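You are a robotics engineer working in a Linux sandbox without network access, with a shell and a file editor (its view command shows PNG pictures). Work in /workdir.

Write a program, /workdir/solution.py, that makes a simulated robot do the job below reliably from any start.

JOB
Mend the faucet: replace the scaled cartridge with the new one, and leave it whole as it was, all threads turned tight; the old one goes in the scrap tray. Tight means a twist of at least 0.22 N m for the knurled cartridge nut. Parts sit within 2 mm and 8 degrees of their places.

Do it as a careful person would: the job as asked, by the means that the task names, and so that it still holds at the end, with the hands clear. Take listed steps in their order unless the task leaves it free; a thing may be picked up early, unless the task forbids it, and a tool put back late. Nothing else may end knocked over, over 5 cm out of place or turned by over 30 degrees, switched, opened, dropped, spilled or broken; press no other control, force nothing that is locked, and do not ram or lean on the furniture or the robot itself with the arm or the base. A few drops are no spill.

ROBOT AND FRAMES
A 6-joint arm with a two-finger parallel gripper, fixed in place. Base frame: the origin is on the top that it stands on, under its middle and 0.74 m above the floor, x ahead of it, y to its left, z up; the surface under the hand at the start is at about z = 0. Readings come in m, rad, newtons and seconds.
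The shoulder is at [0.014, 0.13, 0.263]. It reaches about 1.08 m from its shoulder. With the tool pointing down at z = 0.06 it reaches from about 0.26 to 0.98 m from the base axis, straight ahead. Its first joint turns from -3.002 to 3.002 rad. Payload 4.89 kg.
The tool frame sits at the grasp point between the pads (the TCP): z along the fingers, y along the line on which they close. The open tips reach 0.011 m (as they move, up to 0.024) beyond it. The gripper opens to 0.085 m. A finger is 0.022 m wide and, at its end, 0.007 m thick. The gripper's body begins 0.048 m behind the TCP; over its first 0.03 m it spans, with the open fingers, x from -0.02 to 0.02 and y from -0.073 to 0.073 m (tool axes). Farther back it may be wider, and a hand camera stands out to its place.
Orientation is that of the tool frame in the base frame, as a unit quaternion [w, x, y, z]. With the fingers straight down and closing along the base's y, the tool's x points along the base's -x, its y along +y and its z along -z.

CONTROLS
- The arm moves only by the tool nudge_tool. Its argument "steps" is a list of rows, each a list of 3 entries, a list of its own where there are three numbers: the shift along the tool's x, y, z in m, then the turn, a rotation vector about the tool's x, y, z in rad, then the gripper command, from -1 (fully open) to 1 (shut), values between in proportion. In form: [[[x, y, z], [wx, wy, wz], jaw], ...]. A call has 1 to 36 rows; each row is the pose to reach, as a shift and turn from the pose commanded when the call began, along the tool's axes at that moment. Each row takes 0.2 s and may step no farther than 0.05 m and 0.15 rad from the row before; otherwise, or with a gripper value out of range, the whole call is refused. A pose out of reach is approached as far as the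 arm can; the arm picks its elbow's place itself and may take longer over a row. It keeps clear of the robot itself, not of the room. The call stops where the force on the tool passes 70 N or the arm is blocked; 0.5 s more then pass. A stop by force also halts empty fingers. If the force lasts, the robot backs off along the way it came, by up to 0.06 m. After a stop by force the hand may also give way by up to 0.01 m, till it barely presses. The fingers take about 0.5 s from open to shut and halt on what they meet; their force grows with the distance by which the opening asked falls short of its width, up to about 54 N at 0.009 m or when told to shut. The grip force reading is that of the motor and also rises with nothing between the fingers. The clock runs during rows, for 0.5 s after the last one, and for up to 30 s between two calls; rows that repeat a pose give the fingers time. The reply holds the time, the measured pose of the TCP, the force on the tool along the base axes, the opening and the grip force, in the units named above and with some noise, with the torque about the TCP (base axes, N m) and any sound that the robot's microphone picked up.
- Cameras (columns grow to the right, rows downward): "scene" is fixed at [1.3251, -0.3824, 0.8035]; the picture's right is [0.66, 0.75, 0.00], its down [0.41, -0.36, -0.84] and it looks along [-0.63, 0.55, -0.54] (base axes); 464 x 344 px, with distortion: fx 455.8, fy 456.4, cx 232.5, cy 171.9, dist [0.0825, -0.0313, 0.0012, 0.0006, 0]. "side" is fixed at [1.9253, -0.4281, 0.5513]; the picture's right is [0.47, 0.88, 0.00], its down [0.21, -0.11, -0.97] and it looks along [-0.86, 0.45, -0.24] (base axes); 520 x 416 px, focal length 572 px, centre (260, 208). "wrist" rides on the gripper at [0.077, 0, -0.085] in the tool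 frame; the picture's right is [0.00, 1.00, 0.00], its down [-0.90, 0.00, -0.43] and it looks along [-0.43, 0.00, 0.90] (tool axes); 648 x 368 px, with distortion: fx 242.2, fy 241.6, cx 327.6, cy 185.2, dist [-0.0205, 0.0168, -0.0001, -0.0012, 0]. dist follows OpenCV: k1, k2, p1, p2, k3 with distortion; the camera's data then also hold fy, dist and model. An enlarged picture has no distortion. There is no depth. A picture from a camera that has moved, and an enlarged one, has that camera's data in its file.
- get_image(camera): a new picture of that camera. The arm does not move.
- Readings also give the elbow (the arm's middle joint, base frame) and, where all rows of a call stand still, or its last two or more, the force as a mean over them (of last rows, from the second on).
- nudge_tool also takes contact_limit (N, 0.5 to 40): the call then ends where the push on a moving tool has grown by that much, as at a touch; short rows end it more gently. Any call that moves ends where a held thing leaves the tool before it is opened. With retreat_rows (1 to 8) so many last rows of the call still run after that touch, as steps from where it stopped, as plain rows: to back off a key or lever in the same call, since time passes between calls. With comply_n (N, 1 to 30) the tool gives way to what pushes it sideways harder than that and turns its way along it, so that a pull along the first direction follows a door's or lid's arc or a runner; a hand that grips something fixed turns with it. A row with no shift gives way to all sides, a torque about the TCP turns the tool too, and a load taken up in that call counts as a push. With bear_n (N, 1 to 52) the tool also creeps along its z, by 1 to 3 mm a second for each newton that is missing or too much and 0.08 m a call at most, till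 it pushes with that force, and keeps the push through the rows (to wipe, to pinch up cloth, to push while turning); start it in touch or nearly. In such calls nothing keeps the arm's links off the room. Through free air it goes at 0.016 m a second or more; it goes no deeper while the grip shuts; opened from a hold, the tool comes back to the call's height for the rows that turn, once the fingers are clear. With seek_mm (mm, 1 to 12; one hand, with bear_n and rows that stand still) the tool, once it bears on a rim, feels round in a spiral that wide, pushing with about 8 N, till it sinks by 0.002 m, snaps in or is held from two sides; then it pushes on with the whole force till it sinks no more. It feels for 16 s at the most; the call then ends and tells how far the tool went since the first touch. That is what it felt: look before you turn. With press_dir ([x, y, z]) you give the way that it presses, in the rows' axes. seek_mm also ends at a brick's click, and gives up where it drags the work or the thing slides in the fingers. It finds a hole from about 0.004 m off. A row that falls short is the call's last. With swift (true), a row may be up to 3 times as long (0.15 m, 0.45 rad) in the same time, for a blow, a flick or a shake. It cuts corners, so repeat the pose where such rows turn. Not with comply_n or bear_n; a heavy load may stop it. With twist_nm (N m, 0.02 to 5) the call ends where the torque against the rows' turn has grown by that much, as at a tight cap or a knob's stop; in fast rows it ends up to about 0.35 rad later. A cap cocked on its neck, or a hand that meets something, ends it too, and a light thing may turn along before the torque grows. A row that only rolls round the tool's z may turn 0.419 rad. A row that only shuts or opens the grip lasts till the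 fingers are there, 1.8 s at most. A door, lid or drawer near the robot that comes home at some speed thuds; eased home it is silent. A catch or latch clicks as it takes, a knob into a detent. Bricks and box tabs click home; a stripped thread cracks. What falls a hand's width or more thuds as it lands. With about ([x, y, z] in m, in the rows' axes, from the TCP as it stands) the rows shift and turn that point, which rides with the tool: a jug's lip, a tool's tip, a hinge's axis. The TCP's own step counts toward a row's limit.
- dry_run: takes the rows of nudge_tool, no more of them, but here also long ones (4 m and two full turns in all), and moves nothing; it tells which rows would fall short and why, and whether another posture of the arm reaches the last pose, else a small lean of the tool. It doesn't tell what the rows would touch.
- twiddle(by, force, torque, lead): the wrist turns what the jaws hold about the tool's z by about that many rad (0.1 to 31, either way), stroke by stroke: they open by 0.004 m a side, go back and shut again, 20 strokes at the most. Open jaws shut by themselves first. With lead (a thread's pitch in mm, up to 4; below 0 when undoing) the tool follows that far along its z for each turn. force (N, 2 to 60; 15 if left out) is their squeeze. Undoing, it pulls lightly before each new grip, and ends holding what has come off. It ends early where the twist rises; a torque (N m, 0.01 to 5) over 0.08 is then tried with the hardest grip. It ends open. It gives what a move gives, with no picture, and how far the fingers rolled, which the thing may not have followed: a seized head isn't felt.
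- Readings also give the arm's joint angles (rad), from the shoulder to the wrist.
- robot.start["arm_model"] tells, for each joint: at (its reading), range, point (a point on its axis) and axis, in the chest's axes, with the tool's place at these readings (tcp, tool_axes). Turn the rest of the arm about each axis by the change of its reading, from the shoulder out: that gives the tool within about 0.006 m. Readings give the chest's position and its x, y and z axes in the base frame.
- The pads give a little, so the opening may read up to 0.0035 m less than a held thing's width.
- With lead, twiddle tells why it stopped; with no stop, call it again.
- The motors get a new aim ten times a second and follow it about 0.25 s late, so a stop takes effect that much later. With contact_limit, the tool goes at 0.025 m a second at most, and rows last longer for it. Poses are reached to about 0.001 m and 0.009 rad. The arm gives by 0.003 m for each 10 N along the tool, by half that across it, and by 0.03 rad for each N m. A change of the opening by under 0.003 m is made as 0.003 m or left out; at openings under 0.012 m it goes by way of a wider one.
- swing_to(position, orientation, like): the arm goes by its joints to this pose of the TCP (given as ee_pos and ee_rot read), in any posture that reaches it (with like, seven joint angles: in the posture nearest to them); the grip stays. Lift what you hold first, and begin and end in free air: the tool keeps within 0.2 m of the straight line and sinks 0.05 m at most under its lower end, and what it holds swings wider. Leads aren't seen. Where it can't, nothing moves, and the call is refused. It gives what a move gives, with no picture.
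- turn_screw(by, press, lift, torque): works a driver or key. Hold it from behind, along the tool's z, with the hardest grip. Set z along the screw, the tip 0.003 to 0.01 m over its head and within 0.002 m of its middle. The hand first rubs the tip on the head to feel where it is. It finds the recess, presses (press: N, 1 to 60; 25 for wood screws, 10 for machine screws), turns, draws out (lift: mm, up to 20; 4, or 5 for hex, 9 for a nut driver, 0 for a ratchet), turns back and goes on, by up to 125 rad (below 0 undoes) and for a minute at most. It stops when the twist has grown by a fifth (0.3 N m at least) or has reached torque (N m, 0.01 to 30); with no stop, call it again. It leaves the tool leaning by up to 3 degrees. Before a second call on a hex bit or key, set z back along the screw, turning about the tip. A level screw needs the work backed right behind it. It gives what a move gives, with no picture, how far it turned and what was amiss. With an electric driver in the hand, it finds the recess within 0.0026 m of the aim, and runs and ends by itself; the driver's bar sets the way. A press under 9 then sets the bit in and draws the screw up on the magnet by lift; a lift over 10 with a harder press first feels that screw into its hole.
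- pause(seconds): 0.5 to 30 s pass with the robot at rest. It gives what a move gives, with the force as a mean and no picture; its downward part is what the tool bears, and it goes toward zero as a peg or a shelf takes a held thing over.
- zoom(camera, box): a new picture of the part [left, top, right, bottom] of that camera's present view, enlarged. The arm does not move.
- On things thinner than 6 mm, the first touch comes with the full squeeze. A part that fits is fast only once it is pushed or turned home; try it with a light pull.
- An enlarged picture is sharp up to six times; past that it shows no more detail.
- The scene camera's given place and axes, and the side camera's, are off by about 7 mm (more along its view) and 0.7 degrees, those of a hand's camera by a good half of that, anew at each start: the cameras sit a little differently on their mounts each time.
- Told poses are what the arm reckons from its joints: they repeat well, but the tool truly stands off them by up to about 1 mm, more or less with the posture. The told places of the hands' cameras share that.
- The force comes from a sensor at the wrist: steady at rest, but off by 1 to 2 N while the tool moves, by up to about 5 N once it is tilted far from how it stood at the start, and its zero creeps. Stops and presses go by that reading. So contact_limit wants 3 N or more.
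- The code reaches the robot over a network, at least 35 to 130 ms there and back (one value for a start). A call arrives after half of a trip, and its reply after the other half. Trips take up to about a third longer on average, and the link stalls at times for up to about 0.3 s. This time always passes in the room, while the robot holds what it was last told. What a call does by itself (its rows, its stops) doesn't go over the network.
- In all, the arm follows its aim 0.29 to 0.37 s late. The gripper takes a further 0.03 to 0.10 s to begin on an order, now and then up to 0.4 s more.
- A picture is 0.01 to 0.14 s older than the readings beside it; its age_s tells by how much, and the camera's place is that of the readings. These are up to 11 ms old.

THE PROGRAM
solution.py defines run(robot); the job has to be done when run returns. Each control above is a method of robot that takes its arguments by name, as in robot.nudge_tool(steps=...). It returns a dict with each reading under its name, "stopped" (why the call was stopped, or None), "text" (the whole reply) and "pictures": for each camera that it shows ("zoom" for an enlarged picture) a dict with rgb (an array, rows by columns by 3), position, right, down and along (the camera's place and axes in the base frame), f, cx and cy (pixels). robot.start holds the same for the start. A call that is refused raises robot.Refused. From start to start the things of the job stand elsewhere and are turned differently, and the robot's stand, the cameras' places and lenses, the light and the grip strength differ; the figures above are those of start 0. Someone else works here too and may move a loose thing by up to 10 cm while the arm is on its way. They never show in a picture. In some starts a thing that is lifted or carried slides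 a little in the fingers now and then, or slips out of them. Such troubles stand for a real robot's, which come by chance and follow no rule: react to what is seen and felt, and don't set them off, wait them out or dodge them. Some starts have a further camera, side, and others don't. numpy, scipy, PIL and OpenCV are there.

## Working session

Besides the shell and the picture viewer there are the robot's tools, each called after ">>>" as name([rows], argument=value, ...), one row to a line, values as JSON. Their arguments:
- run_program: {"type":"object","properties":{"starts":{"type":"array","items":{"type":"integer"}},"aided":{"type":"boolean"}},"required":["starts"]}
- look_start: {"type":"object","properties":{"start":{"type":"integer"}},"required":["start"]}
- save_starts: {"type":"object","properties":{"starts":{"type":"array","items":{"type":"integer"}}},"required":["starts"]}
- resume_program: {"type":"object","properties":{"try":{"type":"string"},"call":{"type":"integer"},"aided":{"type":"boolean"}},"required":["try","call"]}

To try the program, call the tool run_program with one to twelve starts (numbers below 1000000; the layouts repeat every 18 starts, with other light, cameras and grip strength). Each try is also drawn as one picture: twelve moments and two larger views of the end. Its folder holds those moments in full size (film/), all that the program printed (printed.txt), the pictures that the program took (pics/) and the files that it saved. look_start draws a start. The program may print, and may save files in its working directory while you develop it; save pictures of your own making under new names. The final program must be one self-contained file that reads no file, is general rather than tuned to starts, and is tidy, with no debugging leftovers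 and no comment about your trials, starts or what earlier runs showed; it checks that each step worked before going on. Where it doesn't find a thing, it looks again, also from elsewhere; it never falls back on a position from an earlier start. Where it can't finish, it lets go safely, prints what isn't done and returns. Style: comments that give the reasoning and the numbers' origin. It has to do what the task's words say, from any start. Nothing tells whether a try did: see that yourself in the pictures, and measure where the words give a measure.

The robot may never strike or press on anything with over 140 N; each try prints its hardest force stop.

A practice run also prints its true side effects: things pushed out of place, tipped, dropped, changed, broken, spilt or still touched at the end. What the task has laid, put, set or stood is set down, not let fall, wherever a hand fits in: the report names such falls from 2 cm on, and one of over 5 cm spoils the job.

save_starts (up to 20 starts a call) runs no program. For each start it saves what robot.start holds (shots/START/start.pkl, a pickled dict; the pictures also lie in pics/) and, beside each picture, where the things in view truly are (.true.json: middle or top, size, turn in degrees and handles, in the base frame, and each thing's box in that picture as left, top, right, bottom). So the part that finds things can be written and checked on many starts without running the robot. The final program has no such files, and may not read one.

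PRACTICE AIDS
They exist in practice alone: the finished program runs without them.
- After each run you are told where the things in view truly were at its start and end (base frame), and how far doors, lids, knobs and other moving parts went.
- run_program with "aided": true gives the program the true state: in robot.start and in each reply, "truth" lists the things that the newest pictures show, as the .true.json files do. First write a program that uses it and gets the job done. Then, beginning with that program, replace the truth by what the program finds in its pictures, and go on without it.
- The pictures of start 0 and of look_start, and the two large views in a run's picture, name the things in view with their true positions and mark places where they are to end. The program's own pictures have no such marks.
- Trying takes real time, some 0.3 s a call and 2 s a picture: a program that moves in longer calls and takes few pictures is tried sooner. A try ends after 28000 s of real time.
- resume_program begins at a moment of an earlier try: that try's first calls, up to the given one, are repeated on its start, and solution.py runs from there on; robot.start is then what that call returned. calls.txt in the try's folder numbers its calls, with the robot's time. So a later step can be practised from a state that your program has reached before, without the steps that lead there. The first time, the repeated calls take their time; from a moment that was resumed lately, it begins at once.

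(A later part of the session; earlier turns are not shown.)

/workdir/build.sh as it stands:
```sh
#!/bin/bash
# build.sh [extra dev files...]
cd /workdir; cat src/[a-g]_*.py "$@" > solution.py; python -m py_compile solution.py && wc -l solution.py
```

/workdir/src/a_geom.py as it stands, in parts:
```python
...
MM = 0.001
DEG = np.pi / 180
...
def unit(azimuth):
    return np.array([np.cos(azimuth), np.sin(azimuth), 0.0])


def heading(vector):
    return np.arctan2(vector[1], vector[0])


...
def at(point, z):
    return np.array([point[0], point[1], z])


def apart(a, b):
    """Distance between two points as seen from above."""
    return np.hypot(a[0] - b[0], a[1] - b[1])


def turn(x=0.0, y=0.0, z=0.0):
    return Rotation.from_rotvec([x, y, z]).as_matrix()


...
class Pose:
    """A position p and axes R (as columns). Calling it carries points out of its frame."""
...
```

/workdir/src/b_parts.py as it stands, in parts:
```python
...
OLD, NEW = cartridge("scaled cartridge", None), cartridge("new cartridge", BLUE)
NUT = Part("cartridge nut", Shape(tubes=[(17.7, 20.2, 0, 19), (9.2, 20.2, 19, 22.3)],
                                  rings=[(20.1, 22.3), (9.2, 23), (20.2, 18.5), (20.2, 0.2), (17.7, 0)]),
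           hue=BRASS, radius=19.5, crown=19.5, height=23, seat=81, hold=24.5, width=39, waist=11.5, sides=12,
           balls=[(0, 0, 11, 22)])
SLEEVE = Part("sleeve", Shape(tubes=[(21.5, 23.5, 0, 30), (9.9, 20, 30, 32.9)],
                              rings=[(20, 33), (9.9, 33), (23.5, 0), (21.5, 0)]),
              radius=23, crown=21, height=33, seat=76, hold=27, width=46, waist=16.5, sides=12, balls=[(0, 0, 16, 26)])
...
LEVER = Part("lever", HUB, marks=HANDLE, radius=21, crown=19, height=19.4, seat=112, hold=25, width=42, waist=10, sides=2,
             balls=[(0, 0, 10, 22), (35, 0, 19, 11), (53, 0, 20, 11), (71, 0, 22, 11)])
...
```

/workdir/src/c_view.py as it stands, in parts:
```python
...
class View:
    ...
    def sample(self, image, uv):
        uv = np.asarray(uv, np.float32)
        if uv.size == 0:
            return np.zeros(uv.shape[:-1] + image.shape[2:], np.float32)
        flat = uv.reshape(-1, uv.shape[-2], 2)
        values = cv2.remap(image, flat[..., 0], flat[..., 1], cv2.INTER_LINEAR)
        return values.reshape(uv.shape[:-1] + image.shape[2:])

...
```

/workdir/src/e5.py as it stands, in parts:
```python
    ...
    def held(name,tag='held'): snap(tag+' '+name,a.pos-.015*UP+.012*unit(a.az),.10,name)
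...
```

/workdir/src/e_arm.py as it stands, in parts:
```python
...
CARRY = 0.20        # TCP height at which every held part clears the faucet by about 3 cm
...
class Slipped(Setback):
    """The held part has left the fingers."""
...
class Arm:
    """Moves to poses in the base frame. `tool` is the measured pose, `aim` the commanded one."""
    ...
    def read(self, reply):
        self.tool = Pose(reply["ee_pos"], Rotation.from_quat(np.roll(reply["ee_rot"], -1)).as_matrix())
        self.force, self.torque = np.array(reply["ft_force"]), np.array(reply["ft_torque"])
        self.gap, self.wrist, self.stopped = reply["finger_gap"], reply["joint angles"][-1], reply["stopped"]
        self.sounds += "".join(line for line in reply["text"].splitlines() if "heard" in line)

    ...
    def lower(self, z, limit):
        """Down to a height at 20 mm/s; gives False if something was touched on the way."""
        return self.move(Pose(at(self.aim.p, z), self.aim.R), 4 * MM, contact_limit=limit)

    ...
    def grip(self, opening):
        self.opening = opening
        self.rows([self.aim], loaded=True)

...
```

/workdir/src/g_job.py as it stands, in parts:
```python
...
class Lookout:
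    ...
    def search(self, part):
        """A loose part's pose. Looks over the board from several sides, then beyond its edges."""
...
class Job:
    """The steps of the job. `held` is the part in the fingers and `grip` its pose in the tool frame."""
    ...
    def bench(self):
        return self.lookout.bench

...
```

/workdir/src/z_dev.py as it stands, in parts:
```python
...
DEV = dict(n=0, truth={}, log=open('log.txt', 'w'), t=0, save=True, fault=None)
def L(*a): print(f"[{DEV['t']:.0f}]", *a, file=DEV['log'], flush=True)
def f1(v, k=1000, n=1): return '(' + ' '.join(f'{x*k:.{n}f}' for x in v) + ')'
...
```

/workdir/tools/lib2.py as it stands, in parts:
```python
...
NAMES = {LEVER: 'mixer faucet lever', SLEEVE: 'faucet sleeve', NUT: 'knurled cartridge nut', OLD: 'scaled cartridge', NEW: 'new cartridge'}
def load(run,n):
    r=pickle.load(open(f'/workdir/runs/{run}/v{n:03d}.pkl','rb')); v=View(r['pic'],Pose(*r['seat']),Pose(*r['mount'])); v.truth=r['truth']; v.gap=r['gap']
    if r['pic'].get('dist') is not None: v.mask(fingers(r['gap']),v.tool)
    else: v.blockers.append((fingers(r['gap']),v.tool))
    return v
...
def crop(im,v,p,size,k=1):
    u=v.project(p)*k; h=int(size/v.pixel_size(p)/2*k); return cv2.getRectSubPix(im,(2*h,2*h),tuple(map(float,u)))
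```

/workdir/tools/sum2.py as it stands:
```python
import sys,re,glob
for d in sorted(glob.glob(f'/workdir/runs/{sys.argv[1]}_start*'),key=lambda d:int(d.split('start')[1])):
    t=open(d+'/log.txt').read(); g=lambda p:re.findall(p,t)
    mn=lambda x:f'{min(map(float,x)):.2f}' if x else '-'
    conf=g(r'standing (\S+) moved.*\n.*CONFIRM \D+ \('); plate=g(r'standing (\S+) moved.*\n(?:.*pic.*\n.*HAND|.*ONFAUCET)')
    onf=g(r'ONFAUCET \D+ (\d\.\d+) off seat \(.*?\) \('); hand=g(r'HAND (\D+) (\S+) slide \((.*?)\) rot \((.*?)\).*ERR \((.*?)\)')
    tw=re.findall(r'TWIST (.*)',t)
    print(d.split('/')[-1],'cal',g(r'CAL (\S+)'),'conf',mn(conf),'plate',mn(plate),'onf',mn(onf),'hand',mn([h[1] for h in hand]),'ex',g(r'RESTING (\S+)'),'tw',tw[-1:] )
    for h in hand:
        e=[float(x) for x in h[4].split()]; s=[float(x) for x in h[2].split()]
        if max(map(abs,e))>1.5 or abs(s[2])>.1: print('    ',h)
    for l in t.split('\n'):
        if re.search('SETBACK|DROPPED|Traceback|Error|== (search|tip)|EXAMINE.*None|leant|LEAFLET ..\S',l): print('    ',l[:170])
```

```bash
cd /workdir && cat > src/y_drop.py <<'EOF'


# fault injection: let go near the faucet in some of the carries
import random
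_travel = Arm.travel
JOB = []
_init = Job.__init__
PLAN = set()
def _i(s, r):
    _init(s, r); JOB.append(s); random.seed(int(r.start['pictures']['wrist']['rgb'].sum()))
    cases = [(p, w) for p in (LEVER, SLEEVE, NUT) for w in ('off', 'on')] + [(OLD, 'off'), (NEW, 'on')]
    PLAN.update(random.sample(cases, 3))
Job.__init__ = _i
def _t(a, goal):
    j = JOB[0]
    if j.held and goal.tilt > 174 * DEG:
        f = j.bench.faucet.p; here, there = apart(a.aim.p, f) < .006, apart(goal.p, f) < .006
        way = 'off' if here and not there else 'on' if there and not here else None
        if (j.held, way) in PLAN:
            PLAN.discard((j.held, way)); d = random.choice((0, 0, .008, .015, .025, .04))
            other = goal.p if way == 'off' else a.aim.p
            base = a.aim if way == 'off' else goal
            _travel(a, Pose(at(base.p + d * unit(heading(other - f)), CARRY), base.R))
            if d == 0 and way == 'on': a.lower(random.uniform(j.held.seat + j.held.hold + .04, CARRY + .001), 5)
            a.grip(a.gap + .005); a.read(a.robot.pause(seconds=2))
            L('DROPPED', j.held.name, way, d, f1(a.tool.p)); raise Slipped('test')
    return _travel(a, goal)
Arm.travel = _t
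DEV['loosen'] = 0
EOF
sed -i 's/LEAFLET ..\\S/LEAFLET ..[^]]/' tools/sum2.py; ./build.sh src/z_dev.py src/y_drop.py
```

```text
1588 solution.py
```

>>> run_program(starts=[54,55,56,57,58,59,60,61,62,63,64,65], aided=true)

```text
start 54: the program ran to its end; ended at 668 s after 406 calls; force stops 0; side effects: none; picture: runs/027_start54/film.png
truly, at the start (base frame, m): mixer faucet body middle [0.517, 0.302, 0.057], turned -6.0 degrees; new cartridge middle [0.721, 0.411, 0.041], turned 87.0 degrees; faucet sleeve middle [0.521, 0.334, 0.105], turned -6.0 degrees; mixer faucet lever middle [0.518, 0.306, 0.137], turned -6.0 degrees; mixer scrap top [0.722, 0.253, 0.016], turned -60.0 degrees; faucet leaflet middle [0.528, 0.589, 0.133], turned -1.0 degrees; nail brush middle [-0.105, 0.61, 0.011], turned -100.0 degrees
truly, at the end (base frame, m): mixer faucet body middle [0.518, 0.302, 0.057], turned -6.0 degrees; new cartridge middle [0.523, 0.334, 0.107], turned -3.0 degrees; faucet sleeve middle [0.521, 0.334, 0.105], turned -6.0 degrees; mixer faucet lever middle [0.518, 0.306, 0.137], turned -6.0 degrees; scaled cartridge middle [0.723, 0.251, 0.045], turned -30.0 degrees; mixer scrap top [0.722, 0.252, 0.016], turned -60.0 degrees; faucet leaflet middle [0.528, 0.589, 0.133], turned -1.0 degrees
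Setback: test
Setback: test
Setback: test
The faucet is mended.

start 55: the program ran to its end; ended at 996 s after 594 calls; force stops 0; side effects: mixer lever is still touched; mixer old cartridge was dropped, not set down; picture: runs/027_start55/film.png
truly, at the start (base frame, m): mixer faucet body middle [0.467, 0.208, 0.057], turned -9.0 degrees; new cartridge middle [0.64, 0.343, 0.041], turned -143.0 degrees; faucet sleeve middle [0.472, 0.24, 0.105], turned -9.0 degrees; mixer faucet lever middle [0.468, 0.212, 0.137], turned -9.0 degrees; mixer scrap top [0.443, 0.376, 0.016], turned -61.0 degrees; scrap tray middle [0.443, 0.376, 0.023], turned -61.0 degrees; faucet leaflet middle [0.455, 0.582, 0.133], turned 0.0 degrees; beige work board middle [0.464, 0.282, 0.006], turned 0.0 degrees
truly, at the end (base frame, m): mixer faucet body middle [0.467, 0.209, 0.057], turned -8.0 degrees; new cartridge middle [0.473, 0.241, 0.107], turned -8.0 degrees; knurled cartridge nut middle [0.471, 0.241, 0.104], turned 24.0 degrees; faucet sleeve middle [0.612, 0.321, 0.035], turned 30.0 degrees; mixer faucet lever middle [0.579, 0.311, 0.179], turned 154.0 degrees; scaled cartridge middle [0.42, 0.279, 0.044], turned -23.0 degrees; mixer scrap top [0.443, 0.376, 0.016], turned -61.0 degrees; beige work board middle [0.464, 0.282, 0.006], turned 0.0 degrees; scrap tray middle [0.443, 0.376, 0.023], turned -61.0 degrees; faucet leaflet middle [0.455, 0.582, 0.133], turned 0.0 degrees; mesh strainer middle [0.84, 0.1, 0.01], turned -9.0 degrees
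Setback: test
Setback: the new cartridge isn't where it was
Setback: the cartridge nut isn't where it was
Setback: test
Setback: test
Setback: the fingers didn't close on the lever
Setback: the hand touched something on its way down
Setback: the hand has no way to the place
Setback: the hand has no way to the place
Setback: the hand has no way to the place
Setback: the hand has no way to the place
Setback: the hand has no way to the place
Setback: the hand has no way to the place
Setback: the hand has no way to the place
Setback: the hand has no way to the place
Setback: the hand has no way to the place
Not done: put the lever back; check the scrap tray

start 56: the program ran to its end; ended at 1308 s after 800 calls; force stops 0; side effects: none; picture: runs/027_start56/film.png
truly, at the start (base frame, m): mixer faucet body middle [0.378, 0.122, 0.057], turned 25.0 degrees; new cartridge middle [0.616, 0.184, 0.041], turned 104.0 degrees; faucet sleeve middle [0.364, 0.152, 0.105], turned 25.0 degrees; mixer faucet lever middle [0.376, 0.126, 0.137], turned 25.0 degrees; mixer scrap top [0.617, 0.054, 0.016], turned 115.0 degrees; scrap tray middle [0.617, 0.054, 0.023], turned 115.0 degrees; mesh strainer middle [0.79, 0.0, 0.01], turned -9.0 degrees; beige work board middle [0.457, 0.122, 0.006], turned -16.0 degrees
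truly, at the end (base frame, m): mixer faucet body middle [0.378, 0.121, 0.057], turned 24.0 degrees; new cartridge middle [0.366, 0.152, 0.107], turned 24.0 degrees; faucet sleeve middle [0.365, 0.151, 0.105], turned -82.0 degrees; mixer faucet lever middle [0.376, 0.125, 0.137], turned 23.0 degrees; scaled cartridge middle [0.617, 0.058, 0.045], turned 54.0 degrees; mixer scrap top [0.617, 0.054, 0.016], turned 115.0 degrees; scrap tray middle [0.617, 0.054, 0.023], turned 115.0 degrees; mesh strainer middle [0.79, 0.0, 0.01], turned -9.0 degrees; beige work board middle [0.457, 0.122, 0.006], turned -16.0 degrees
Setback: test
Setback: test
Setback: the scaled cartridge is nowhere in sight
Setback: test
The faucet is mended.

start 57: the program ran to its end; ended at 680 s after 532 calls; force stops 0; side effects: none; picture: runs/027_start57/film.png
truly, at the start (base frame, m): mixer faucet body middle [0.391, 0.299, 0.057], turned -55.0 degrees; new cartridge middle [0.645, 0.324, 0.041], turned 168.0 degrees; faucet sleeve middle [0.418, 0.318, 0.105], turned -55.0 degrees; mixer faucet lever middle [0.394, 0.302, 0.137], turned -55.0 degrees; mixer scrap top [0.6, 0.219, 0.016], turned -2.0 degrees; faucet leaflet middle [0.386, 0.555, 0.133], turned -2.0 degrees; beige work board middle [0.437, 0.285, 0.006], turned -2.0 degrees; scrap tray middle [0.6, 0.219, 0.023], turned -2.0 degrees
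truly, at the end (base frame, m): mixer faucet body middle [0.391, 0.299, 0.057], turned -55.0 degrees; new cartridge middle [0.104, 0.107, 0.012], turned 170.0 degrees; knurled cartridge nut middle [0.285, 0.394, 0.024], turned -178.0 degrees; faucet sleeve middle [0.455, 0.186, 0.029], turned -85.0 degrees; mixer faucet lever middle [0.519, 0.376, 0.025], turned -120.0 degrees; scaled cartridge middle [0.601, 0.219, 0.045], turned -63.0 degrees; mixer scrap top [0.6, 0.219, 0.016], turned -2.0 degrees; faucet leaflet middle [0.386, 0.555, 0.133], turned -2.0 degrees; beige work board middle [0.437, 0.285, 0.006], turned -2.0 degrees
Setback: test
Setback: test
Setback: the new cartridge is nowhere in sight
Setback: the new cartridge is nowhere in sight
Setback: the new cartridge is nowhere in sight
Setback: the new cartridge is nowhere in sight
Setback: the new cartridge is nowhere in sight
Not done: put the new cartridge in; screw the nut tight; put the sleeve back; put the lever back; check the scrap tray

start 58: the program ran to its end; ended at 1652 s after 997 calls; force stops 0; side effects: mixer nut is still touched; mixer old cartridge was dropped, not set down; picture: runs/027_start58/film.png
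truly, at the start (base frame, m): mixer faucet body middle [0.407, 0.187, 0.057], turned -9.0 degrees; new cartridge middle [0.635, 0.197, 0.041], turned 81.0 degrees; faucet sleeve middle [0.412, 0.22, 0.105], turned -9.0 degrees; mixer faucet lever middle [0.408, 0.192, 0.137], turned -9.0 degrees; mixer scrap top [0.557, 0.132, 0.016], turned 4.0 degrees; scrap tray middle [0.557, 0.132, 0.023], turned 4.0 degrees; beige work board middle [0.451, 0.194, 0.006], turned -13.0 degrees; faucet leaflet middle [0.498, 0.519, 0.133], turned 6.0 degrees
truly, at the end (base frame, m): mixer faucet body middle [0.691, 0.215, 0.125], turned 63.0 degrees; new cartridge middle [0.665, 0.23, 0.177], turned 63.0 degrees; knurled cartridge nut middle [0.664, 0.229, 0.174], turned -61.0 degrees; faucet sleeve middle [0.669, 0.23, 0.035], turned -149.0 degrees; mixer faucet lever middle [0.582, 0.116, 0.031], turned 11.0 degrees; scaled cartridge middle [0.207, 0.116, 0.026], turned -99.0 degrees; mixer scrap top [0.557, 0.132, 0.016], turned 4.0 degrees; scrap tray middle [0.557, 0.132, 0.023], turned 4.0 degrees; mesh strainer middle [0.79, 0.05, 0.01], turned -9.0 degrees; beige work board middle [0.451, 0.194, 0.006], turned -13.0 degrees; faucet leaflet middle [0.498, 0.519, 0.133], turned 6.0 degrees
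Setback: test
Setback: test
Setback: a place is out of reach
Setback: the scaled cartridge is nowhere in sight
Setback: a pose is out of reach
Setback: the new cartridge isn't where it was
Setback: the cartridge nut isn't where it was
Setback: test
Setback: the hand touched something on its way down
Setback: the hand touched something on its way down
Setback: the hand has no way to the place
Setback: the hand has no way to the place
Setback: the hand has no way to the place
Setback: the hand has no way to the place
Setback: the hand has no way to the place
Setback: the hand has no way to the place
Setback: the hand has no way to the place
Setback: the hand has no way to the place
Setback: the hand has no way to the place
Not done: put the lever back; check the scrap tray

start 59: the program ran to its end; ended at 110 s after 101 calls; force stops 0; side effects: mixer lever is still touched; picture: runs/027_start59/film.png
truly, at the start (base frame, m): mixer faucet body middle [0.397, 0.212, 0.057], turned -49.0 degrees; new cartridge middle [0.473, 0.383, 0.041], turned -6.0 degrees; faucet sleeve middle [0.422, 0.233, 0.105], turned -49.0 degrees; mixer faucet lever middle [0.4, 0.214, 0.137], turned -49.0 degrees; mixer scrap top [0.598, 0.286, 0.016], turned 3.0 degrees; faucet leaflet middle [0.389, 0.536, 0.133], turned 1.0 degrees
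truly, at the end (base frame, m): mixer faucet body middle [0.397, 0.212, 0.057], turned -49.0 degrees; new cartridge middle [0.473, 0.383, 0.041], turned -6.0 degrees; knurled cartridge nut middle [0.422, 0.233, 0.104], turned -49.0 degrees; faucet sleeve middle [0.422, 0.233, 0.105], turned -49.0 degrees; mixer faucet lever middle [0.334, 0.329, 0.162], turned -120.0 degrees; scaled cartridge middle [0.423, 0.232, 0.107], turned -49.0 degrees; mixer scrap top [0.598, 0.286, 0.016], turned 3.0 degrees; beige work board middle [0.446, 0.256, 0.006], turned -6.0 degrees; faucet leaflet middle [0.389, 0.536, 0.133], turned 1.0 degrees; scrap tray middle [0.598, 0.286, 0.023], turned 3.0 degrees
Setback: test
Setback: the fingers didn't close on the lever
Setback: the hand touched something on its way down
Setback: the hand has no way to the place
Setback: the hand has no way to the place
Setback: the hand has no way to the place
Setback: the hand has no way to the place
Setback: the hand has no way to the place
Setback: the hand has no way to the place
Setback: the hand has no way to the place
Setback: the hand has no way to the place
Setback: the hand has no way to the place
Not done: take the lever off; take the sleeve off; unscrew the nut; put the scaled cartridge in the scrap tray; put the new cartridge in; screw the nut tight; put the sleeve back; put the lever back; check the scrap tray

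start 60: the program ran to its end; ended at 1041 s after 667 calls; force stops 0; side effects: mixer old cartridge was dropped, not set down; picture: runs/027_start60/film.png
truly, at the start (base frame, m): mixer faucet body middle [0.382, 0.138, 0.057], turned -4.0 degrees; new cartridge middle [0.666, 0.202, 0.041], turned 71.0 degrees; faucet sleeve middle [0.385, 0.171, 0.105], turned -4.0 degrees; mixer faucet lever middle [0.382, 0.143, 0.137], turned -4.0 degrees; mixer scrap top [0.616, 0.068, 0.016], turned -8.0 degrees; beige work board middle [0.461, 0.15, 0.006], turned -8.0 degrees; scrap tray middle [0.616, 0.068, 0.023], turned -8.0 degrees
truly, at the end (base frame, m): mixer faucet body middle [0.382, 0.138, 0.057], turned -4.0 degrees; new cartridge middle [0.666, 0.202, 0.041], turned 71.0 degrees; knurled cartridge nut middle [0.296, 0.27, 0.024], turned 150.0 degrees; faucet sleeve middle [0.468, 0.046, 0.029], turned 59.0 degrees; mixer faucet lever middle [0.513, 0.156, 0.025], turned -29.0 degrees; scaled cartridge middle [0.424, 0.162, 0.059], turned -4.0 degrees; mixer scrap top [0.616, 0.068, 0.016], turned -8.0 degrees; faucet leaflet middle [0.471, 0.473, 0.133], turned 7.0 degrees; beige work board middle [0.461, 0.149, 0.006], turned -8.0 degrees
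Setback: the part slipped out of the fingers
Setback: the lever is nowhere in sight
Setback: test
Setback: a place is out of reach
Setback: a place is out of reach
Setback: a place is out of reach
Setback: a place is out of reach
Setback: a place is out of reach
Setback: a place is out of reach
Setback: a place is out of reach
Setback: a place is out of reach
Setback: a place is out of reach
Setback: a place is out of reach
Setback: a place is out of reach
Not done: put the scaled cartridge in the scrap tray; put the new cartridge in; screw the nut tight; put the sleeve back; put the lever back; check the scrap tray

start 61: the program ran to its end; ended at 1198 s after 880 calls; force stops 0; side effects: none; picture: runs/027_start61/film.png
truly, at the start (base frame, m): mixer faucet body middle [0.466, 0.273, 0.057], turned 8.0 degrees; new cartridge middle [0.594, 0.375, 0.041], turned -91.0 degrees; faucet sleeve middle [0.462, 0.305, 0.105], turned 8.0 degrees; mixer faucet lever middle [0.466, 0.277, 0.137], turned 8.0 degrees; mixer scrap top [0.67, 0.228, 0.016], turned 2.0 degrees; scrap tray middle [0.67, 0.228, 0.023], turned 2.0 degrees
truly, at the end (base frame, m): mixer faucet body middle [0.466, 0.273, 0.057], turned 8.0 degrees; new cartridge middle [0.594, 0.375, 0.041], turned -91.0 degrees; knurled cartridge nut middle [0.462, 0.305, 0.104], turned 8.0 degrees; faucet sleeve middle [-0.031, 0.165, 0.017], turned 112.0 degrees; mixer faucet lever middle [0.308, 0.274, 0.025], turned -32.0 degrees; scaled cartridge middle [0.463, 0.306, 0.107], turned 8.0 degrees; mixer scrap top [0.67, 0.228, 0.016], turned 2.0 degrees; scrap tray middle [0.67, 0.228, 0.023], turned 2.0 degrees
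Setback: test
Setback: a place is out of reach
Setback: a place is out of reach
Setback: the sleeve is nowhere in sight
Setback: the sleeve is nowhere in sight
Setback: the fingers didn't close on the sleeve
Not done: take the sleeve off; unscrew the nut; put the scaled cartridge in the scrap tray; put the new cartridge in; screw the nut tight; put the sleeve back; put the lever back; check the scrap tray

start 62: the program ran to its end; ended at 1180 s after 727 calls; force stops 0; side effects: mixer nut is still touched; mixer old cartridge was dropped, not set down; picture: runs/027_start62/film.png
truly, at the start (base frame, m): mixer faucet body middle [0.418, 0.229, 0.057], turned 42.0 degrees; new cartridge middle [0.556, 0.296, 0.041], turned 173.0 degrees; faucet sleeve middle [0.397, 0.254, 0.105], turned 42.0 degrees; mixer faucet lever middle [0.415, 0.233, 0.137], turned 42.0 degrees; mixer scrap top [0.651, 0.219, 0.016], turned -21.0 degrees
truly, at the end (base frame, m): mixer faucet body middle [0.278, 0.32, 0.125], turned 102.0 degrees; new cartridge middle [0.248, 0.313, 0.177], turned 100.0 degrees; knurled cartridge nut middle [0.248, 0.312, 0.174], turned -90.0 degrees; faucet sleeve middle [0.238, 0.316, 0.035], turned 28.0 degrees; mixer faucet lever middle [0.339, 0.385, 0.016], turned 25.0 degrees; scaled cartridge middle [0.21, 0.159, 0.024], turned -109.0 degrees; mixer scrap top [0.651, 0.219, 0.016], turned -21.0 degrees; faucet leaflet middle [0.378, 0.532, 0.133], turned -9.0 degrees; beige work board middle [0.446, 0.217, 0.006], turned 1.0 degrees; scrap tray middle [0.651, 0.219, 0.023], turned -21.0 degrees
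Setback: test
Setback: the new cartridge isn't where it was
Setback: test
Setback: the hand touched something on its way down
Setback: the hand touched something on its way down
Setback: the hand touched something on its way down
Setback: the hand touched something on its way down
Setback: the lever isn't where it was
Setback: the hand touched something on its way down
Setback: the hand touched something on its way down
Setback: test
Setback: the hand touched something on its way down
Setback: the hand has no way to the place
Setback: the hand has no way to the place
Setback: the hand has no way to the place
Setback: the hand has no way to the place
Setback: the hand has no way to the place
Setback: the hand has no way to the place
Setback: the hand has no way to the place
Not done: put the lever back; check the scrap tray

start 63: the program ran to its end; ended at 983 s after 584 calls; force stops 0; side effects: none; picture: runs/027_start63/film.png
truly, at the start (base frame, m): mixer faucet body middle [0.404, 0.131, 0.057], turned -18.0 degrees; new cartridge middle [0.452, 0.303, 0.041], turned 90.0 degrees; faucet sleeve middle [0.414, 0.162, 0.105], turned -18.0 degrees; mixer faucet lever middle [0.405, 0.135, 0.137], turned -18.0 degrees; mixer scrap top [0.582, 0.272, 0.016], turned -141.0 degrees; beige work board middle [0.416, 0.177, 0.006], turned -4.0 degrees; scrap tray middle [0.582, 0.272, 0.023], turned -141.0 degrees; mesh strainer middle [0.74, 0.0, 0.01], turned -9.0 degrees
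truly, at the end (base frame, m): mixer faucet body middle [0.404, 0.132, 0.057], turned -17.0 degrees; new cartridge middle [0.415, 0.162, 0.107], turned -18.0 degrees; knurled cartridge nut middle [0.413, 0.163, 0.104], turned 73.0 degrees; faucet sleeve middle [0.608, 0.067, 0.036], turned -180.0 degrees; mixer faucet lever middle [0.405, 0.136, 0.137], turned -17.0 degrees; scaled cartridge middle [0.584, 0.272, 0.045], turned -21.0 degrees; mixer scrap top [0.582, 0.272, 0.016], turned -141.0 degrees; beige work board middle [0.416, 0.177, 0.006], turned -4.0 degrees; scrap tray middle [0.582, 0.272, 0.023], turned -141.0 degrees; mesh strainer middle [0.74, 0.0, 0.01], turned -9.0 degrees
Setback: test
Setback: the hand touched something on its way down
Setback: test
Setback: test
Setback: the fingers didn't close on the lever
The faucet is mended.

start 64: the program ran to its end; ended at 1169 s after 752 calls; force stops 0; side effects: mixer old cartridge was dropped, not set down; picture: runs/027_start64/film.png
truly, at the start (base frame, m): mixer faucet body middle [0.339, -0.522, 0.057], turned 107.0 degrees; new cartridge middle [0.314, -0.226, 0.041], turned -114.0 degrees; faucet sleeve middle [0.308, -0.532, 0.105], turned 107.0 degrees; mixer faucet lever middle [0.335, -0.524, 0.137], turned 107.0 degrees; mixer scrap top [0.434, -0.295, 0.016], turned 83.0 degrees; faucet leaflet middle [0.018, -0.488, 0.133], turned 95.0 degrees
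truly, at the end (base frame, m): mixer faucet body middle [0.34, -0.522, 0.057], turned 107.0 degrees; new cartridge middle [0.308, -0.53, 0.107], turned 107.0 degrees; knurled cartridge nut middle [0.308, -0.532, 0.104], turned -24.0 degrees; faucet sleeve middle [0.376, -0.654, 0.039], turned -155.0 degrees; mixer faucet lever middle [0.259, -0.392, 0.025], turned 179.0 degrees; scaled cartridge middle [0.349, -0.659, 0.023], turned 179.0 degrees; mixer scrap top [0.434, -0.295, 0.016], turned 83.0 degrees; faucet leaflet middle [0.018, -0.488, 0.133], turned 95.0 degrees
Setback: test
Setback: the new cartridge isn't where it was
Setback: test
Setback: test
Setback: the fingers didn't close on the sleeve
Setback: a place is out of reach
Setback: a place is out of reach
Setback: the hand touched something on its way down
Setback: the fingers didn't close on the sleeve
Not done: put the sleeve back; put the lever back; check the scrap tray

start 65: the program ran to its end; ended at 631 s after 425 calls; force stops 0; side effects: none; picture: runs/027_start65/film.png
truly, at the start (base frame, m): mixer faucet body middle [0.431, 0.275, 0.057], turned 3.0 degrees; new cartridge middle [0.624, 0.336, 0.041], turned -123.0 degrees; faucet sleeve middle [0.43, 0.308, 0.105], turned 3.0 degrees; mixer faucet lever middle [0.431, 0.279, 0.137], turned 3.0 degrees; mixer scrap top [0.635, 0.228, 0.016], turned 9.0 degrees; mesh strainer middle [0.79, 0.1, 0.01], turned -9.0 degrees; scrap tray middle [0.635, 0.228, 0.023], turned 9.0 degrees
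truly, at the end (base frame, m): mixer faucet body middle [0.431, 0.275, 0.057], turned 3.0 degrees; new cartridge middle [0.565, 0.451, 0.014], turned 154.0 degrees; knurled cartridge nut middle [0.517, 0.189, 0.024], turned 153.0 degrees; faucet sleeve middle [0.564, 0.36, 0.029], turned -47.0 degrees; mixer faucet lever middle [0.28, 0.267, 0.025], turned 1.0 degrees; scaled cartridge middle [0.637, 0.229, 0.045], turned -21.0 degrees; mixer scrap top [0.635, 0.228, 0.016], turned 9.0 degrees; mesh strainer middle [0.79, 0.1, 0.01], turned -9.0 degrees; scrap tray middle [0.635, 0.228, 0.023], turned 9.0 degrees
Setback: test
Setback: test
Setback: test
Setback: the hand touched something on its way down
Setback: the hand touched something on its way down
Setback: the hand touched something on its way down
Setback: the hand touched something on its way down
Setback: the hand touched something on its way down
Not done: put the new cartridge in; screw the nut tight; put the sleeve back; put the lever back; check the scrap tray
```

```bash
cd /workdir && cat > tools/story.py <<'EOF'
import sys,re
t=open(f'/workdir/runs/{sys.argv[1]}/log.txt').read()
a=int(sys.argv[2]) if len(sys.argv)>2 else 0; b=int(sys.argv[3]) if len(sys.argv)>3 else 1e9
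last=None; rest=''; pic=''
for l in t.split('\n'):
    m=re.match(r'\[(\d+)\]\s+(.*)',l)
    if not m or not a<=int(m[1])<=b: continue
    s=m[2]
    if s.startswith('pic'): pic='#'+s[4:]
    if s.startswith('RESTING'): rest=s.split()[1]
    if s.startswith('EXAMINE') and '-> None' in s and float(rest or 0)<.45 and 'PERCH' not in s: print('.',end=''); continue
    if re.match('DROPPED|!!|EXAMINE|== (tip|search|pick|take_off)|ONFAUCET|PLACE|CONFIRM.*None T',s):
        s=re.sub(r'(\d)\.\d\b(?!\d)',r'\1',s).replace('TRUE None ','').replace('cartridge','c.').replace('SETBACK in ','').replace('EXAMINE','EX '+rest+pic).replace('ONFAUCET','ONF'+pic)
        s=re.sub(r'off seat \([^)]*\) ','',s); s=re.sub(r'\s+',' ',s)
        if s!=last: print(m[1],s[:170])
        last=s
EOF
for s in 55 63; do echo "## $s"; python tools/story.py 027_start$s 150 | awk '/DROPPED/{f=1} f' | head -42; done
```

```text
## 55
186 DROPPED scaled c. off 0.025 (459 261 199)
186 !! scrap test
190 ONF#16 scaled c. 0.19 None TRUE mid=(430 250 42) yaw=-45 tilt=90
196 EX 0.27#18 PERCH scaled c. (472 240 135) -> None TRUE mid=(430 250 42) yaw=-45 tilt=90
196 == search scaled c.
........382 EX 0.70#42 scaled c. (648 345 41) -> (642 344 12) az=124 tilt=0 mid=(642 344 41) no truth
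382 == pick scaled c.
417 == pick new c.
424 CONFIRM new c. None TRUE (443 375 16) az=150 tilt=0 truetilt=0
424 !! pick the new c. isn't where it was
430 ONF#47 new c. 0.18 None TRUE (443 375 16) az=150 tilt=0 truetilt=0
436 EX 0.33#49 PERCH new c. (472 241 135) -> None TRUE (443 375 16) az=150 tilt=0 truetilt=0
436 == search new c.
456 EX 0.78#53 new c. (444 376 45) -> (444 376 16) az=149 tilt=0 ERR (0 1 0) -0 truetilt=0
456 == pick new c.
487 ONF#57 new c. 0.84 (472 240 79) az=-98 tilt=0 ERR (-0 0 1) 0 truetilt=0
487 == pick c. nut
497 CONFIRM c. nut None TRUE (626 334 12) az=155 tilt=0 truetilt=0
497 !! pick the c. nut isn't where it was
503 ONF#59 c. nut 0.24 None TRUE (652 322 12) az=156 tilt=0 truetilt=0
509 EX 0.32#61 PERCH c. nut (472 240 135) -> None TRUE (652 322 12) az=156 tilt=0 truetilt=0
509 == search c. nut
537 EX 0.82#65 c. nut (652 322 23) -> (652 322 12) az=5 tilt=0 ERR (0 0 -0) -150 truetilt=0
537 == pick c. nut
564 DROPPED c. nut on 0.04 (485 278 199)
564 !! fit test
569 ONF#69 c. nut 0.25 None TRUE mid=(499 305 32) yaw=40 tilt=148
575 EX 0.32#71 PERCH c. nut (472 240 135) -> None TRUE mid=(499 305 32) yaw=40 tilt=148
575 == search c. nut
604 EX 0.84#75 c. nut (499 310 38) -> (500 311 42) az=178 tilt=147 mid=(499 305 32) TRUE mid=(499 305 32) yaw=40 tilt=148
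604 == tip c. nut
620 PLACE c. nut (276 382 31) az=180 tilt=90 26
645 EX 0.79#77 c. nut (265 382 31) -> (277 379 32) az=94 tilt=89 mid=(265 379 32) TRUE mid=(265 379 32) yaw=-90 tilt=90
645 == tip c. nut
662 PLACE c. nut (565 342 12) az=-150 tilt=0 29
694 EX 0.85#79 c. nut (565 342 23) -> (564 342 12) az=-14 tilt=0 ERR (0 0 -0) -162 truetilt=0
694 == pick c. nut
809 ONF#83 c. nut 0.78 (472 241 92) az=-98 tilt=0 ERR (0 0 -0) -32 truetilt=0
809 == pick sleeve
842 ONF#87 sleeve 0.81 (472 241 88) az=-99 tilt=0 ERR (0 0 -0) 1 truetilt=0
842 == pick lever
866 DROPPED lever on 0.04 (435 225 199)
## 63
472 DROPPED c. nut on 0.025 (426 184 199)
472 !! fit test
478 ONF#44 c. nut 0.26 None TRUE mid=(425 225 34) yaw=99 tilt=139
484 EX 0.31#46 PERCH c. nut (413 162 135) -> None TRUE mid=(425 225 34) yaw=99 tilt=139
484 == search c. nut
511 EX 0.77#50 c. nut (429 232 23) -> (428 232 41) az=58 tilt=138 mid=(426 225 33) TRUE mid=(425 225 34) yaw=99 tilt=139
511 == tip c. nut
529 PLACE c. nut (436 280 31) az=-30 tilt=90 16
553 EX 0.69#52 c. nut (446 275 31) -> (437 279 32) az=-112 tilt=89 mid=(447 274 33) TRUE mid=(446 274 32) yaw=-120 tilt=90
553 == tip c. nut
572 PLACE c. nut (607 58 12) az=120 tilt=0 29
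602 EX 0.80#54 c. nut (607 58 23) -> (607 60 12) az=-1 tilt=0 ERR (0 -0 -0) -10 truetilt=0
602 == pick c. nut
718 ONF#58 c. nut 0.80 (413 163 92) az=-107 tilt=0 ERR (0 -0 0) -90 truetilt=0
718 == pick sleeve
766 ONF#62 sleeve 0.70 (414 163 88) az=-107 tilt=0 ERR (1 -0 -0) 145 truetilt=0
766 == pick lever
794 DROPPED lever on 0 (413 164 201)
794 !! fit test
796 ONF#66 lever 0.25 None TRUE (298 195 13) az=-9 tilt=0 truetilt=1
802 EX 0.66#68 PERCH lever (413 163 135) -> (396 139 138) az=-120 tilt=85 ERR (97 -55 125) -111 truetilt=1
802 == tip lever
815 !! tip the fingers didn't close on the lever
822 ONF#69 lever 0.24 None TRUE (298 195 13) az=-9 tilt=0 truetilt=1
828 EX 0.69#71 PERCH lever (413 162 135) -> (413 163 121) az=80 tilt=178 ERR (114 -32 108) 89 truetilt=1
828 == tip lever
843 PLACE lever (607 49 33) az=90 tilt=90 24
.869 == search lever
.909 EX 0.80#79 lever (299 195 21) -> (299 195 12) az=-8 tilt=0 ERR (0 0 -1) 0 truetilt=1
909 == pick lever
965 ONF#83 lever 0.88 (414 163 124) az=-107 tilt=0 ERR (0 -0 0) -0 truetilt=0
974 EX 0.66#86 scaled c. (583 272 45) -> (583 273 16) az=-111 tilt=0 ERR (1 0 0) -0 truetilt=0
```

```bash
cd /workdir && echo "## 59"; python tools/story.py 027_start59 45 | head -14; grep -B3 -m1 "touched something" runs/027_start59/log.txt | cut -c1-150; grep -B2 -m1 "didn't close" runs/027_start59/log.txt | cut -c1-150;  echo "## 60"; python tools/story.py 027_start60 45 | grep -v -E "ONF|PLACE|== (pick|take)" | head -24; grep -B3 -m1 "place is out" runs/027_start60/log.txt | cut -c1-260; echo "## 65"; python tools/story.py 027_start65 330 | grep -v -E "ONF|PERCH"| head -12;  grep -B2 "touched something" runs/027_start65/log.txt | cut -c1-130 | head -3
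```

```text
## 59
48 PLACE lever (337 347 12) az=-120 tilt=0 30
53 DROPPED lever off 0 (422 232 200)
53 !! park test
56 ONF#10 lever 0.25 None TRUE mid=(405 216 118) yaw=-47 tilt=71
61 EX 0.62#12 PERCH lever (422 232 135) -> (417 213 155) az=-135 tilt=92 mid=(410 220 154) TRUE mid=(405 216 118) yaw=-47 tilt=71
61 == tip lever
74 !! tip the fingers didn't close on the lever
80 ONF#13 lever 0.24 None TRUE mid=(407 215 121) yaw=-49 tilt=88
86 EX 0.62#15 PERCH lever (422 232 135) -> (417 223 146) az=-108 tilt=85 mid=(410 217 147) TRUE mid=(407 215 121) yaw=-49 tilt=88
86 == tip lever
99 PLACE lever (344 322 33) az=150 tilt=90 29
109 !! travel the hand touched something on its way down
110 !! free_place the hand has no way to the place
[99] PLACE lever (344.1 322.4 33.0) az=150.0 tilt=90.0 29
[103]     p=(334.9 327.8 200.2) az=150 ln=5 q7=1.13 F=(0.7 0.4 -0.6) T=(-0.04 0.10 -0.02) gap=41.6
[109]     p=(335.5 327.9 99.6) az=150 ln=5 q7=1.12 F=(0.7 -0.1 0.8) T=(-0.02 0.14 0.01) gap=41.6 TOUCH
[109] !! SETBACK in travel the hand touched something on its way down
[72]     p=(400.5 231.6 171.9) az=132 ln=42 q7=1.48 F=(0.1 0.3 -0.1) T=(-0.04 0.03 -0.04) gap=55.7
[74]     p=(400.0 231.5 172.6) az=132 ln=43 q7=1.48 F=(-2.2 -0.9 5.6) T=(-0.28 0.29 -0.13) gap=19.5
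[74] !! SETBACK in tip the fingers didn't close on the lever
## 60
50 !! rows the part slipped out of the fingers
59 EX 0.49#12 PERCH lever (383 170 135) -> None TRUE mid=(383 147 118) yaw=-6 tilt=70
59 == search lever
.................410 EX 0.48#60 lever (315 362 21) -> None TRUE mid=(383 147 118) yaw=-6 tilt=70
410 !! search the lever is nowhere in sight
426 EX 0.71#63 PERCH lever (383 170 135) -> (386 168 140) az=-107 tilt=69 mid=(385 159 143) TRUE mid=(383 147 118) yaw=-6 tilt=70
426 == tip lever
463 EX 0.94#65 lever (528 200 21) -> (528 198 12) az=-130 tilt=0 ERR (-0 -0 -0) -1 truetilt=0
630 DROPPED scaled c. off 0.04 (422 162 199)
630 !! scrap test
640 EX 0.31#75 PERCH scaled c. (383 170 135) -> None TRUE (422 162 30) az=-94 tilt=0 truetilt=0
640 == search scaled c.
...704 !! travel a place is out of reach
721 EX 0.34#86 PERCH scaled c. (383 170 135) -> None TRUE (422 162 30) az=-94 tilt=0 truetilt=0
721 == search scaled c.
...785 !! travel a place is out of reach
803 EX 0.31#97 PERCH scaled c. (383 170 135) -> None TRUE (422 162 30) az=-94 tilt=0 truetilt=0
803 == search scaled c.
...866 !! travel a place is out of reach
883 EX 0.33#108 PERCH scaled c. (383 170 135) -> None TRUE (422 162 30) az=-94 tilt=0 truetilt=0
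883 == search scaled c.
...945 !! travel a place is out of reach
963 EX 0.36#119 PERCH scaled c. (383 170 135) -> None TRUE (422 162 30) az=-94 tilt=0 truetilt=0
963 == search scaled c.
[704]   DRY 26 would fall short: row 1, 2 (row 1: the arm would meet the robot's body; short by 0.02 m and 0.0 rad; another posture of the arm reaches the last pose)
[704]   DRY 27 would fall short: row 1, 2 (row 1: the arm would meet the robot's body; short by 0.02 m and 0.0 rad; another posture of the arm reaches the last pose)
[704]   DRY 27 would fall short: row 1, 2 (row 1: the arm would meet the robot's body; short by 0.02 m and 0.0 rad; another posture of the arm reaches the last pose)
[704] !! SETBACK in travel a place is out of reach
## 65
350 == pick new c.
374 DROPPED new c. on 0.008 (423 304 200)
374 !! fit test
383 == search new c.
403 EX 0.69#39 new c. (555 444 29) -> (552 423 13) az=-25 tilt=90 mid=(565 449 13) TRUE mid=(565 451 14) yaw=154 tilt=90
403 == tip new c.
420 !! travel the hand touched something on its way down
432 == search new c.
452 EX 0.69#46 new c. (555 444 29) -> (553 422 13) az=-25 tilt=91 mid=(566 449 13) TRUE mid=(565 451 14) yaw=154 tilt=90
452 == tip new c.
470 !! travel the hand touched something on its way down
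481 == search new c.
[418]     p=(562.7 442.8 58.9) az=-116 ln=1 q7=-0.60 F=(0.0 -0.7 0.7) T=(0.08 -0.04 0.02) gap=38.8
[420]     p=(563.5 443.9 31.3) az=-116 ln=1 q7=-0.60 F=(0.0 -0.4 0.9) T=(0.10 0.01 0.02) gap=38.8 TOUCH
[420] !! SETBACK in travel the hand touched something on its way down
```

```bash
cd /workdir && cat > tools/bench_ex.py <<'EOF'
exec(open('/workdir/tools/lib2.py').read())
import re
PARTS={p.name:p for p in NAMES}
def cases(pat):
    for d in sorted(glob.glob(f'/workdir/runs/{pat}')):
        t=open(d+'/log.txt').read(); run=d.split('/')[-1]
        m=re.search(r'CAL.*faucet \((.*?)\) az=(\S+)',t); f=Pose(np.array(m[1].split(),float)*MM,turn(z=float(m[2])*DEG))
        pics=[]; rest=0
        for l in t.split('\n'):
            m=re.search(r'pic (\d+)',l)
            if m: pics.append(int(m[1]))
            m=re.search(r'RESTING (\S+)',l)
            if m: rest=float(m[1])
            m=re.search(r'EXAMINE (PERCH)? *(\D+) \((.*?)\) ->',l)
            if m and rest:
                yield dict(run=run,pics=pics[-2:],perch=bool(m[1]),part=PARTS[m[2].strip()],point=np.array(m[3].split(),float)*MM,faucet=f,score=rest,found='-> None' not in l); rest=0
def truth_of(c,vs):
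    for v in vs[::-1]:
        t=v.truth.get(NAMES[c['part']])
        if t: return t
def there(c,t):
    if not t: return False
    m=np.array(t['centre']); r=.055 if c['part'] is LEVER else .035
    return apart(m,c['point'])<r and (m[2]>.085)==c['perch']
if __name__=='__main__':
    res={}
    for c in cases('027_*'):
        vs=[load(c['run'],c['pics'][1])]; t=truth_of(c,vs)
        res.setdefault((c['part'].name,c['perch'],bool(there(c,t))),[]).append((c['score'],c['run'][-2:],c['pics'][1],t and t.get('tilt')))
    for k,r in sorted(res.items()):
        r.sort(key=first,reverse=not k[2]); print(k,len(r),' '.join(f'{s}[{a}#{b}' + (f' t{t}]' if k[2] else ']') for s,a,b,t in r[:9]))
EOF
python tools/bench_ex.py
```

```text
('cartridge nut', False, False) 1 0.63[62#93]
('cartridge nut', False, True) 16 0.63[62#72 t150] 0.69[62#79 t155] 0.69[63#52 t90] 0.72[62#86 t156] 0.74[62#97 t0] 0.76[62#65 t147] 0.77[54#44 t0] 0.77[63#50 t139] 0.78[62#95 t90]
('cartridge nut', True, False) 10 0.32[54#40] 0.32[55#61] 0.32[55#71] 0.31[63#46] 0.3[62#89] 0.28[62#68] 0.27[58#162] 0.27[62#75] 0.25[62#61]
('cartridge nut', True, True) 1 0.8[65#22 t42]
('lever', False, False) 23 0.48[60#60] 0.36[58#182] 0.35[60#58] 0.35[63#77] 0.31[60#28] 0.31[60#34] 0.31[60#42] 0.31[63#73] 0.3[55#98]
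('lever', False, True) 6 0.45[62#117 t0] 0.6[55#102 t176] 0.8[62#121 t0] 0.8[63#79 t1] 0.89[58#188 t2] 0.94[60#65 t0]
('lever', True, False) 10 0.73[55#96] 0.71[62#109] 0.7[58#180] 0.69[63#71] 0.68[62#112] 0.66[63#68] 0.64[55#93] 0.62[62#115] 0.59[62#127]
('lever', True, True) 5 0.49[60#12 t70] 0.62[59#12 t71] 0.62[59#15 t88] 0.63[56#12 t0] 0.71[60#63 t70]
('new cartridge', False, True) 23 0.55[54#8 t0] 0.65[54#30 t0] 0.65[57#8 t0] 0.65[62#8 t0] 0.65[64#8 t0] 0.65[65#60 t90] 0.66[55#8 t0] 0.66[63#8 t0] 0.66[65#53 t90]
('new cartridge', True, False) 15 0.39[65#35] 0.36[54#24] 0.36[65#42] 0.34[65#49] 0.34[65#63] 0.33[55#49] 0.33[65#56] 0.32[58#150] 0.28[57#74]
('scaled cartridge', False, False) 112 0.78[62#40] 0.72[58#143] 0.7[55#42] 0.65[64#40] 0.38[64#34] 0.37[56#87] 0.36[58#108] 0.33[58#55] 0.33[58#125]
('scaled cartridge', False, True) 6 0.33[64#30 t90] 0.44[64#22 t90] 0.58[54#59 t0] 0.66[63#86 t0] 0.69[56#151 t0] 0.73[56#121 t0]
('scaled cartridge', True, False) 14 0.36[58#30] 0.36[60#119] 0.34[60#86] 0.33[56#73] 0.33[60#108] 0.32[56#22] 0.31[60#75] 0.31[60#97] 0.31[64#18]
('sleeve', False, False) 64 0.6[64#74] 0.56[64#126] 0.51[61#176] 0.36[61#131] 0.34[61#155] 0.32[61#165] 0.31[61#20] 0.31[61#26] 0.31[61#45]
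('sleeve', False, True) 18 0.26[64#113 t39] 0.44[64#124 t38] 0.51[64#117 t39] 0.62[58#18 t90] 0.62[63#27 t90] 0.62[63#29 t0] 0.62[64#104 t27] 0.66[58#20 t90] 0.69[64#95 t90]
('sleeve', True, False) 13 0.45[58#14] 0.34[64#77] 0.33[64#100] 0.32[64#68] 0.3[61#14] 0.28[61#68] 0.28[61#170] 0.25[61#119] 0.24[63#14]
('sleeve', True, True) 3 0.73[56#138 t35] 0.73[65#14 t36] 0.77[57#14 t35]
```

```bash
cd /workdir && cat > /tmp/a.py <<'EOF'
exec(open('/workdir/tools/bench_ex.py').read().split("if __name__")[0])
want=[('55',102),('62',117),('59',15),('64',22),('64',117),('63',27)]
cs={(c['run'][-2:],c['pics'][1]):c for c in cases('027_*')}
cols=[]
for k in want:
    c=cs[k]; col=[]
    for n in c['pics']:
        v=load(c['run'],n); t=truth_of(c,[load(c['run'],c['pics'][1])]); m=np.array(t['centre'])
        col.append(cv2.resize(crop(v.rgb.astype(np.uint8),v,m,.13 if c['part'] is LEVER else .085),(215,215),interpolation=cv2.INTER_AREA))
    cols.append(np.vstack(col))
cv2.imwrite('/workdir/view/a.png',np.hstack(cols)[...,::-1])
EOF
python /tmp/a.py
```

```text
(no output)
```

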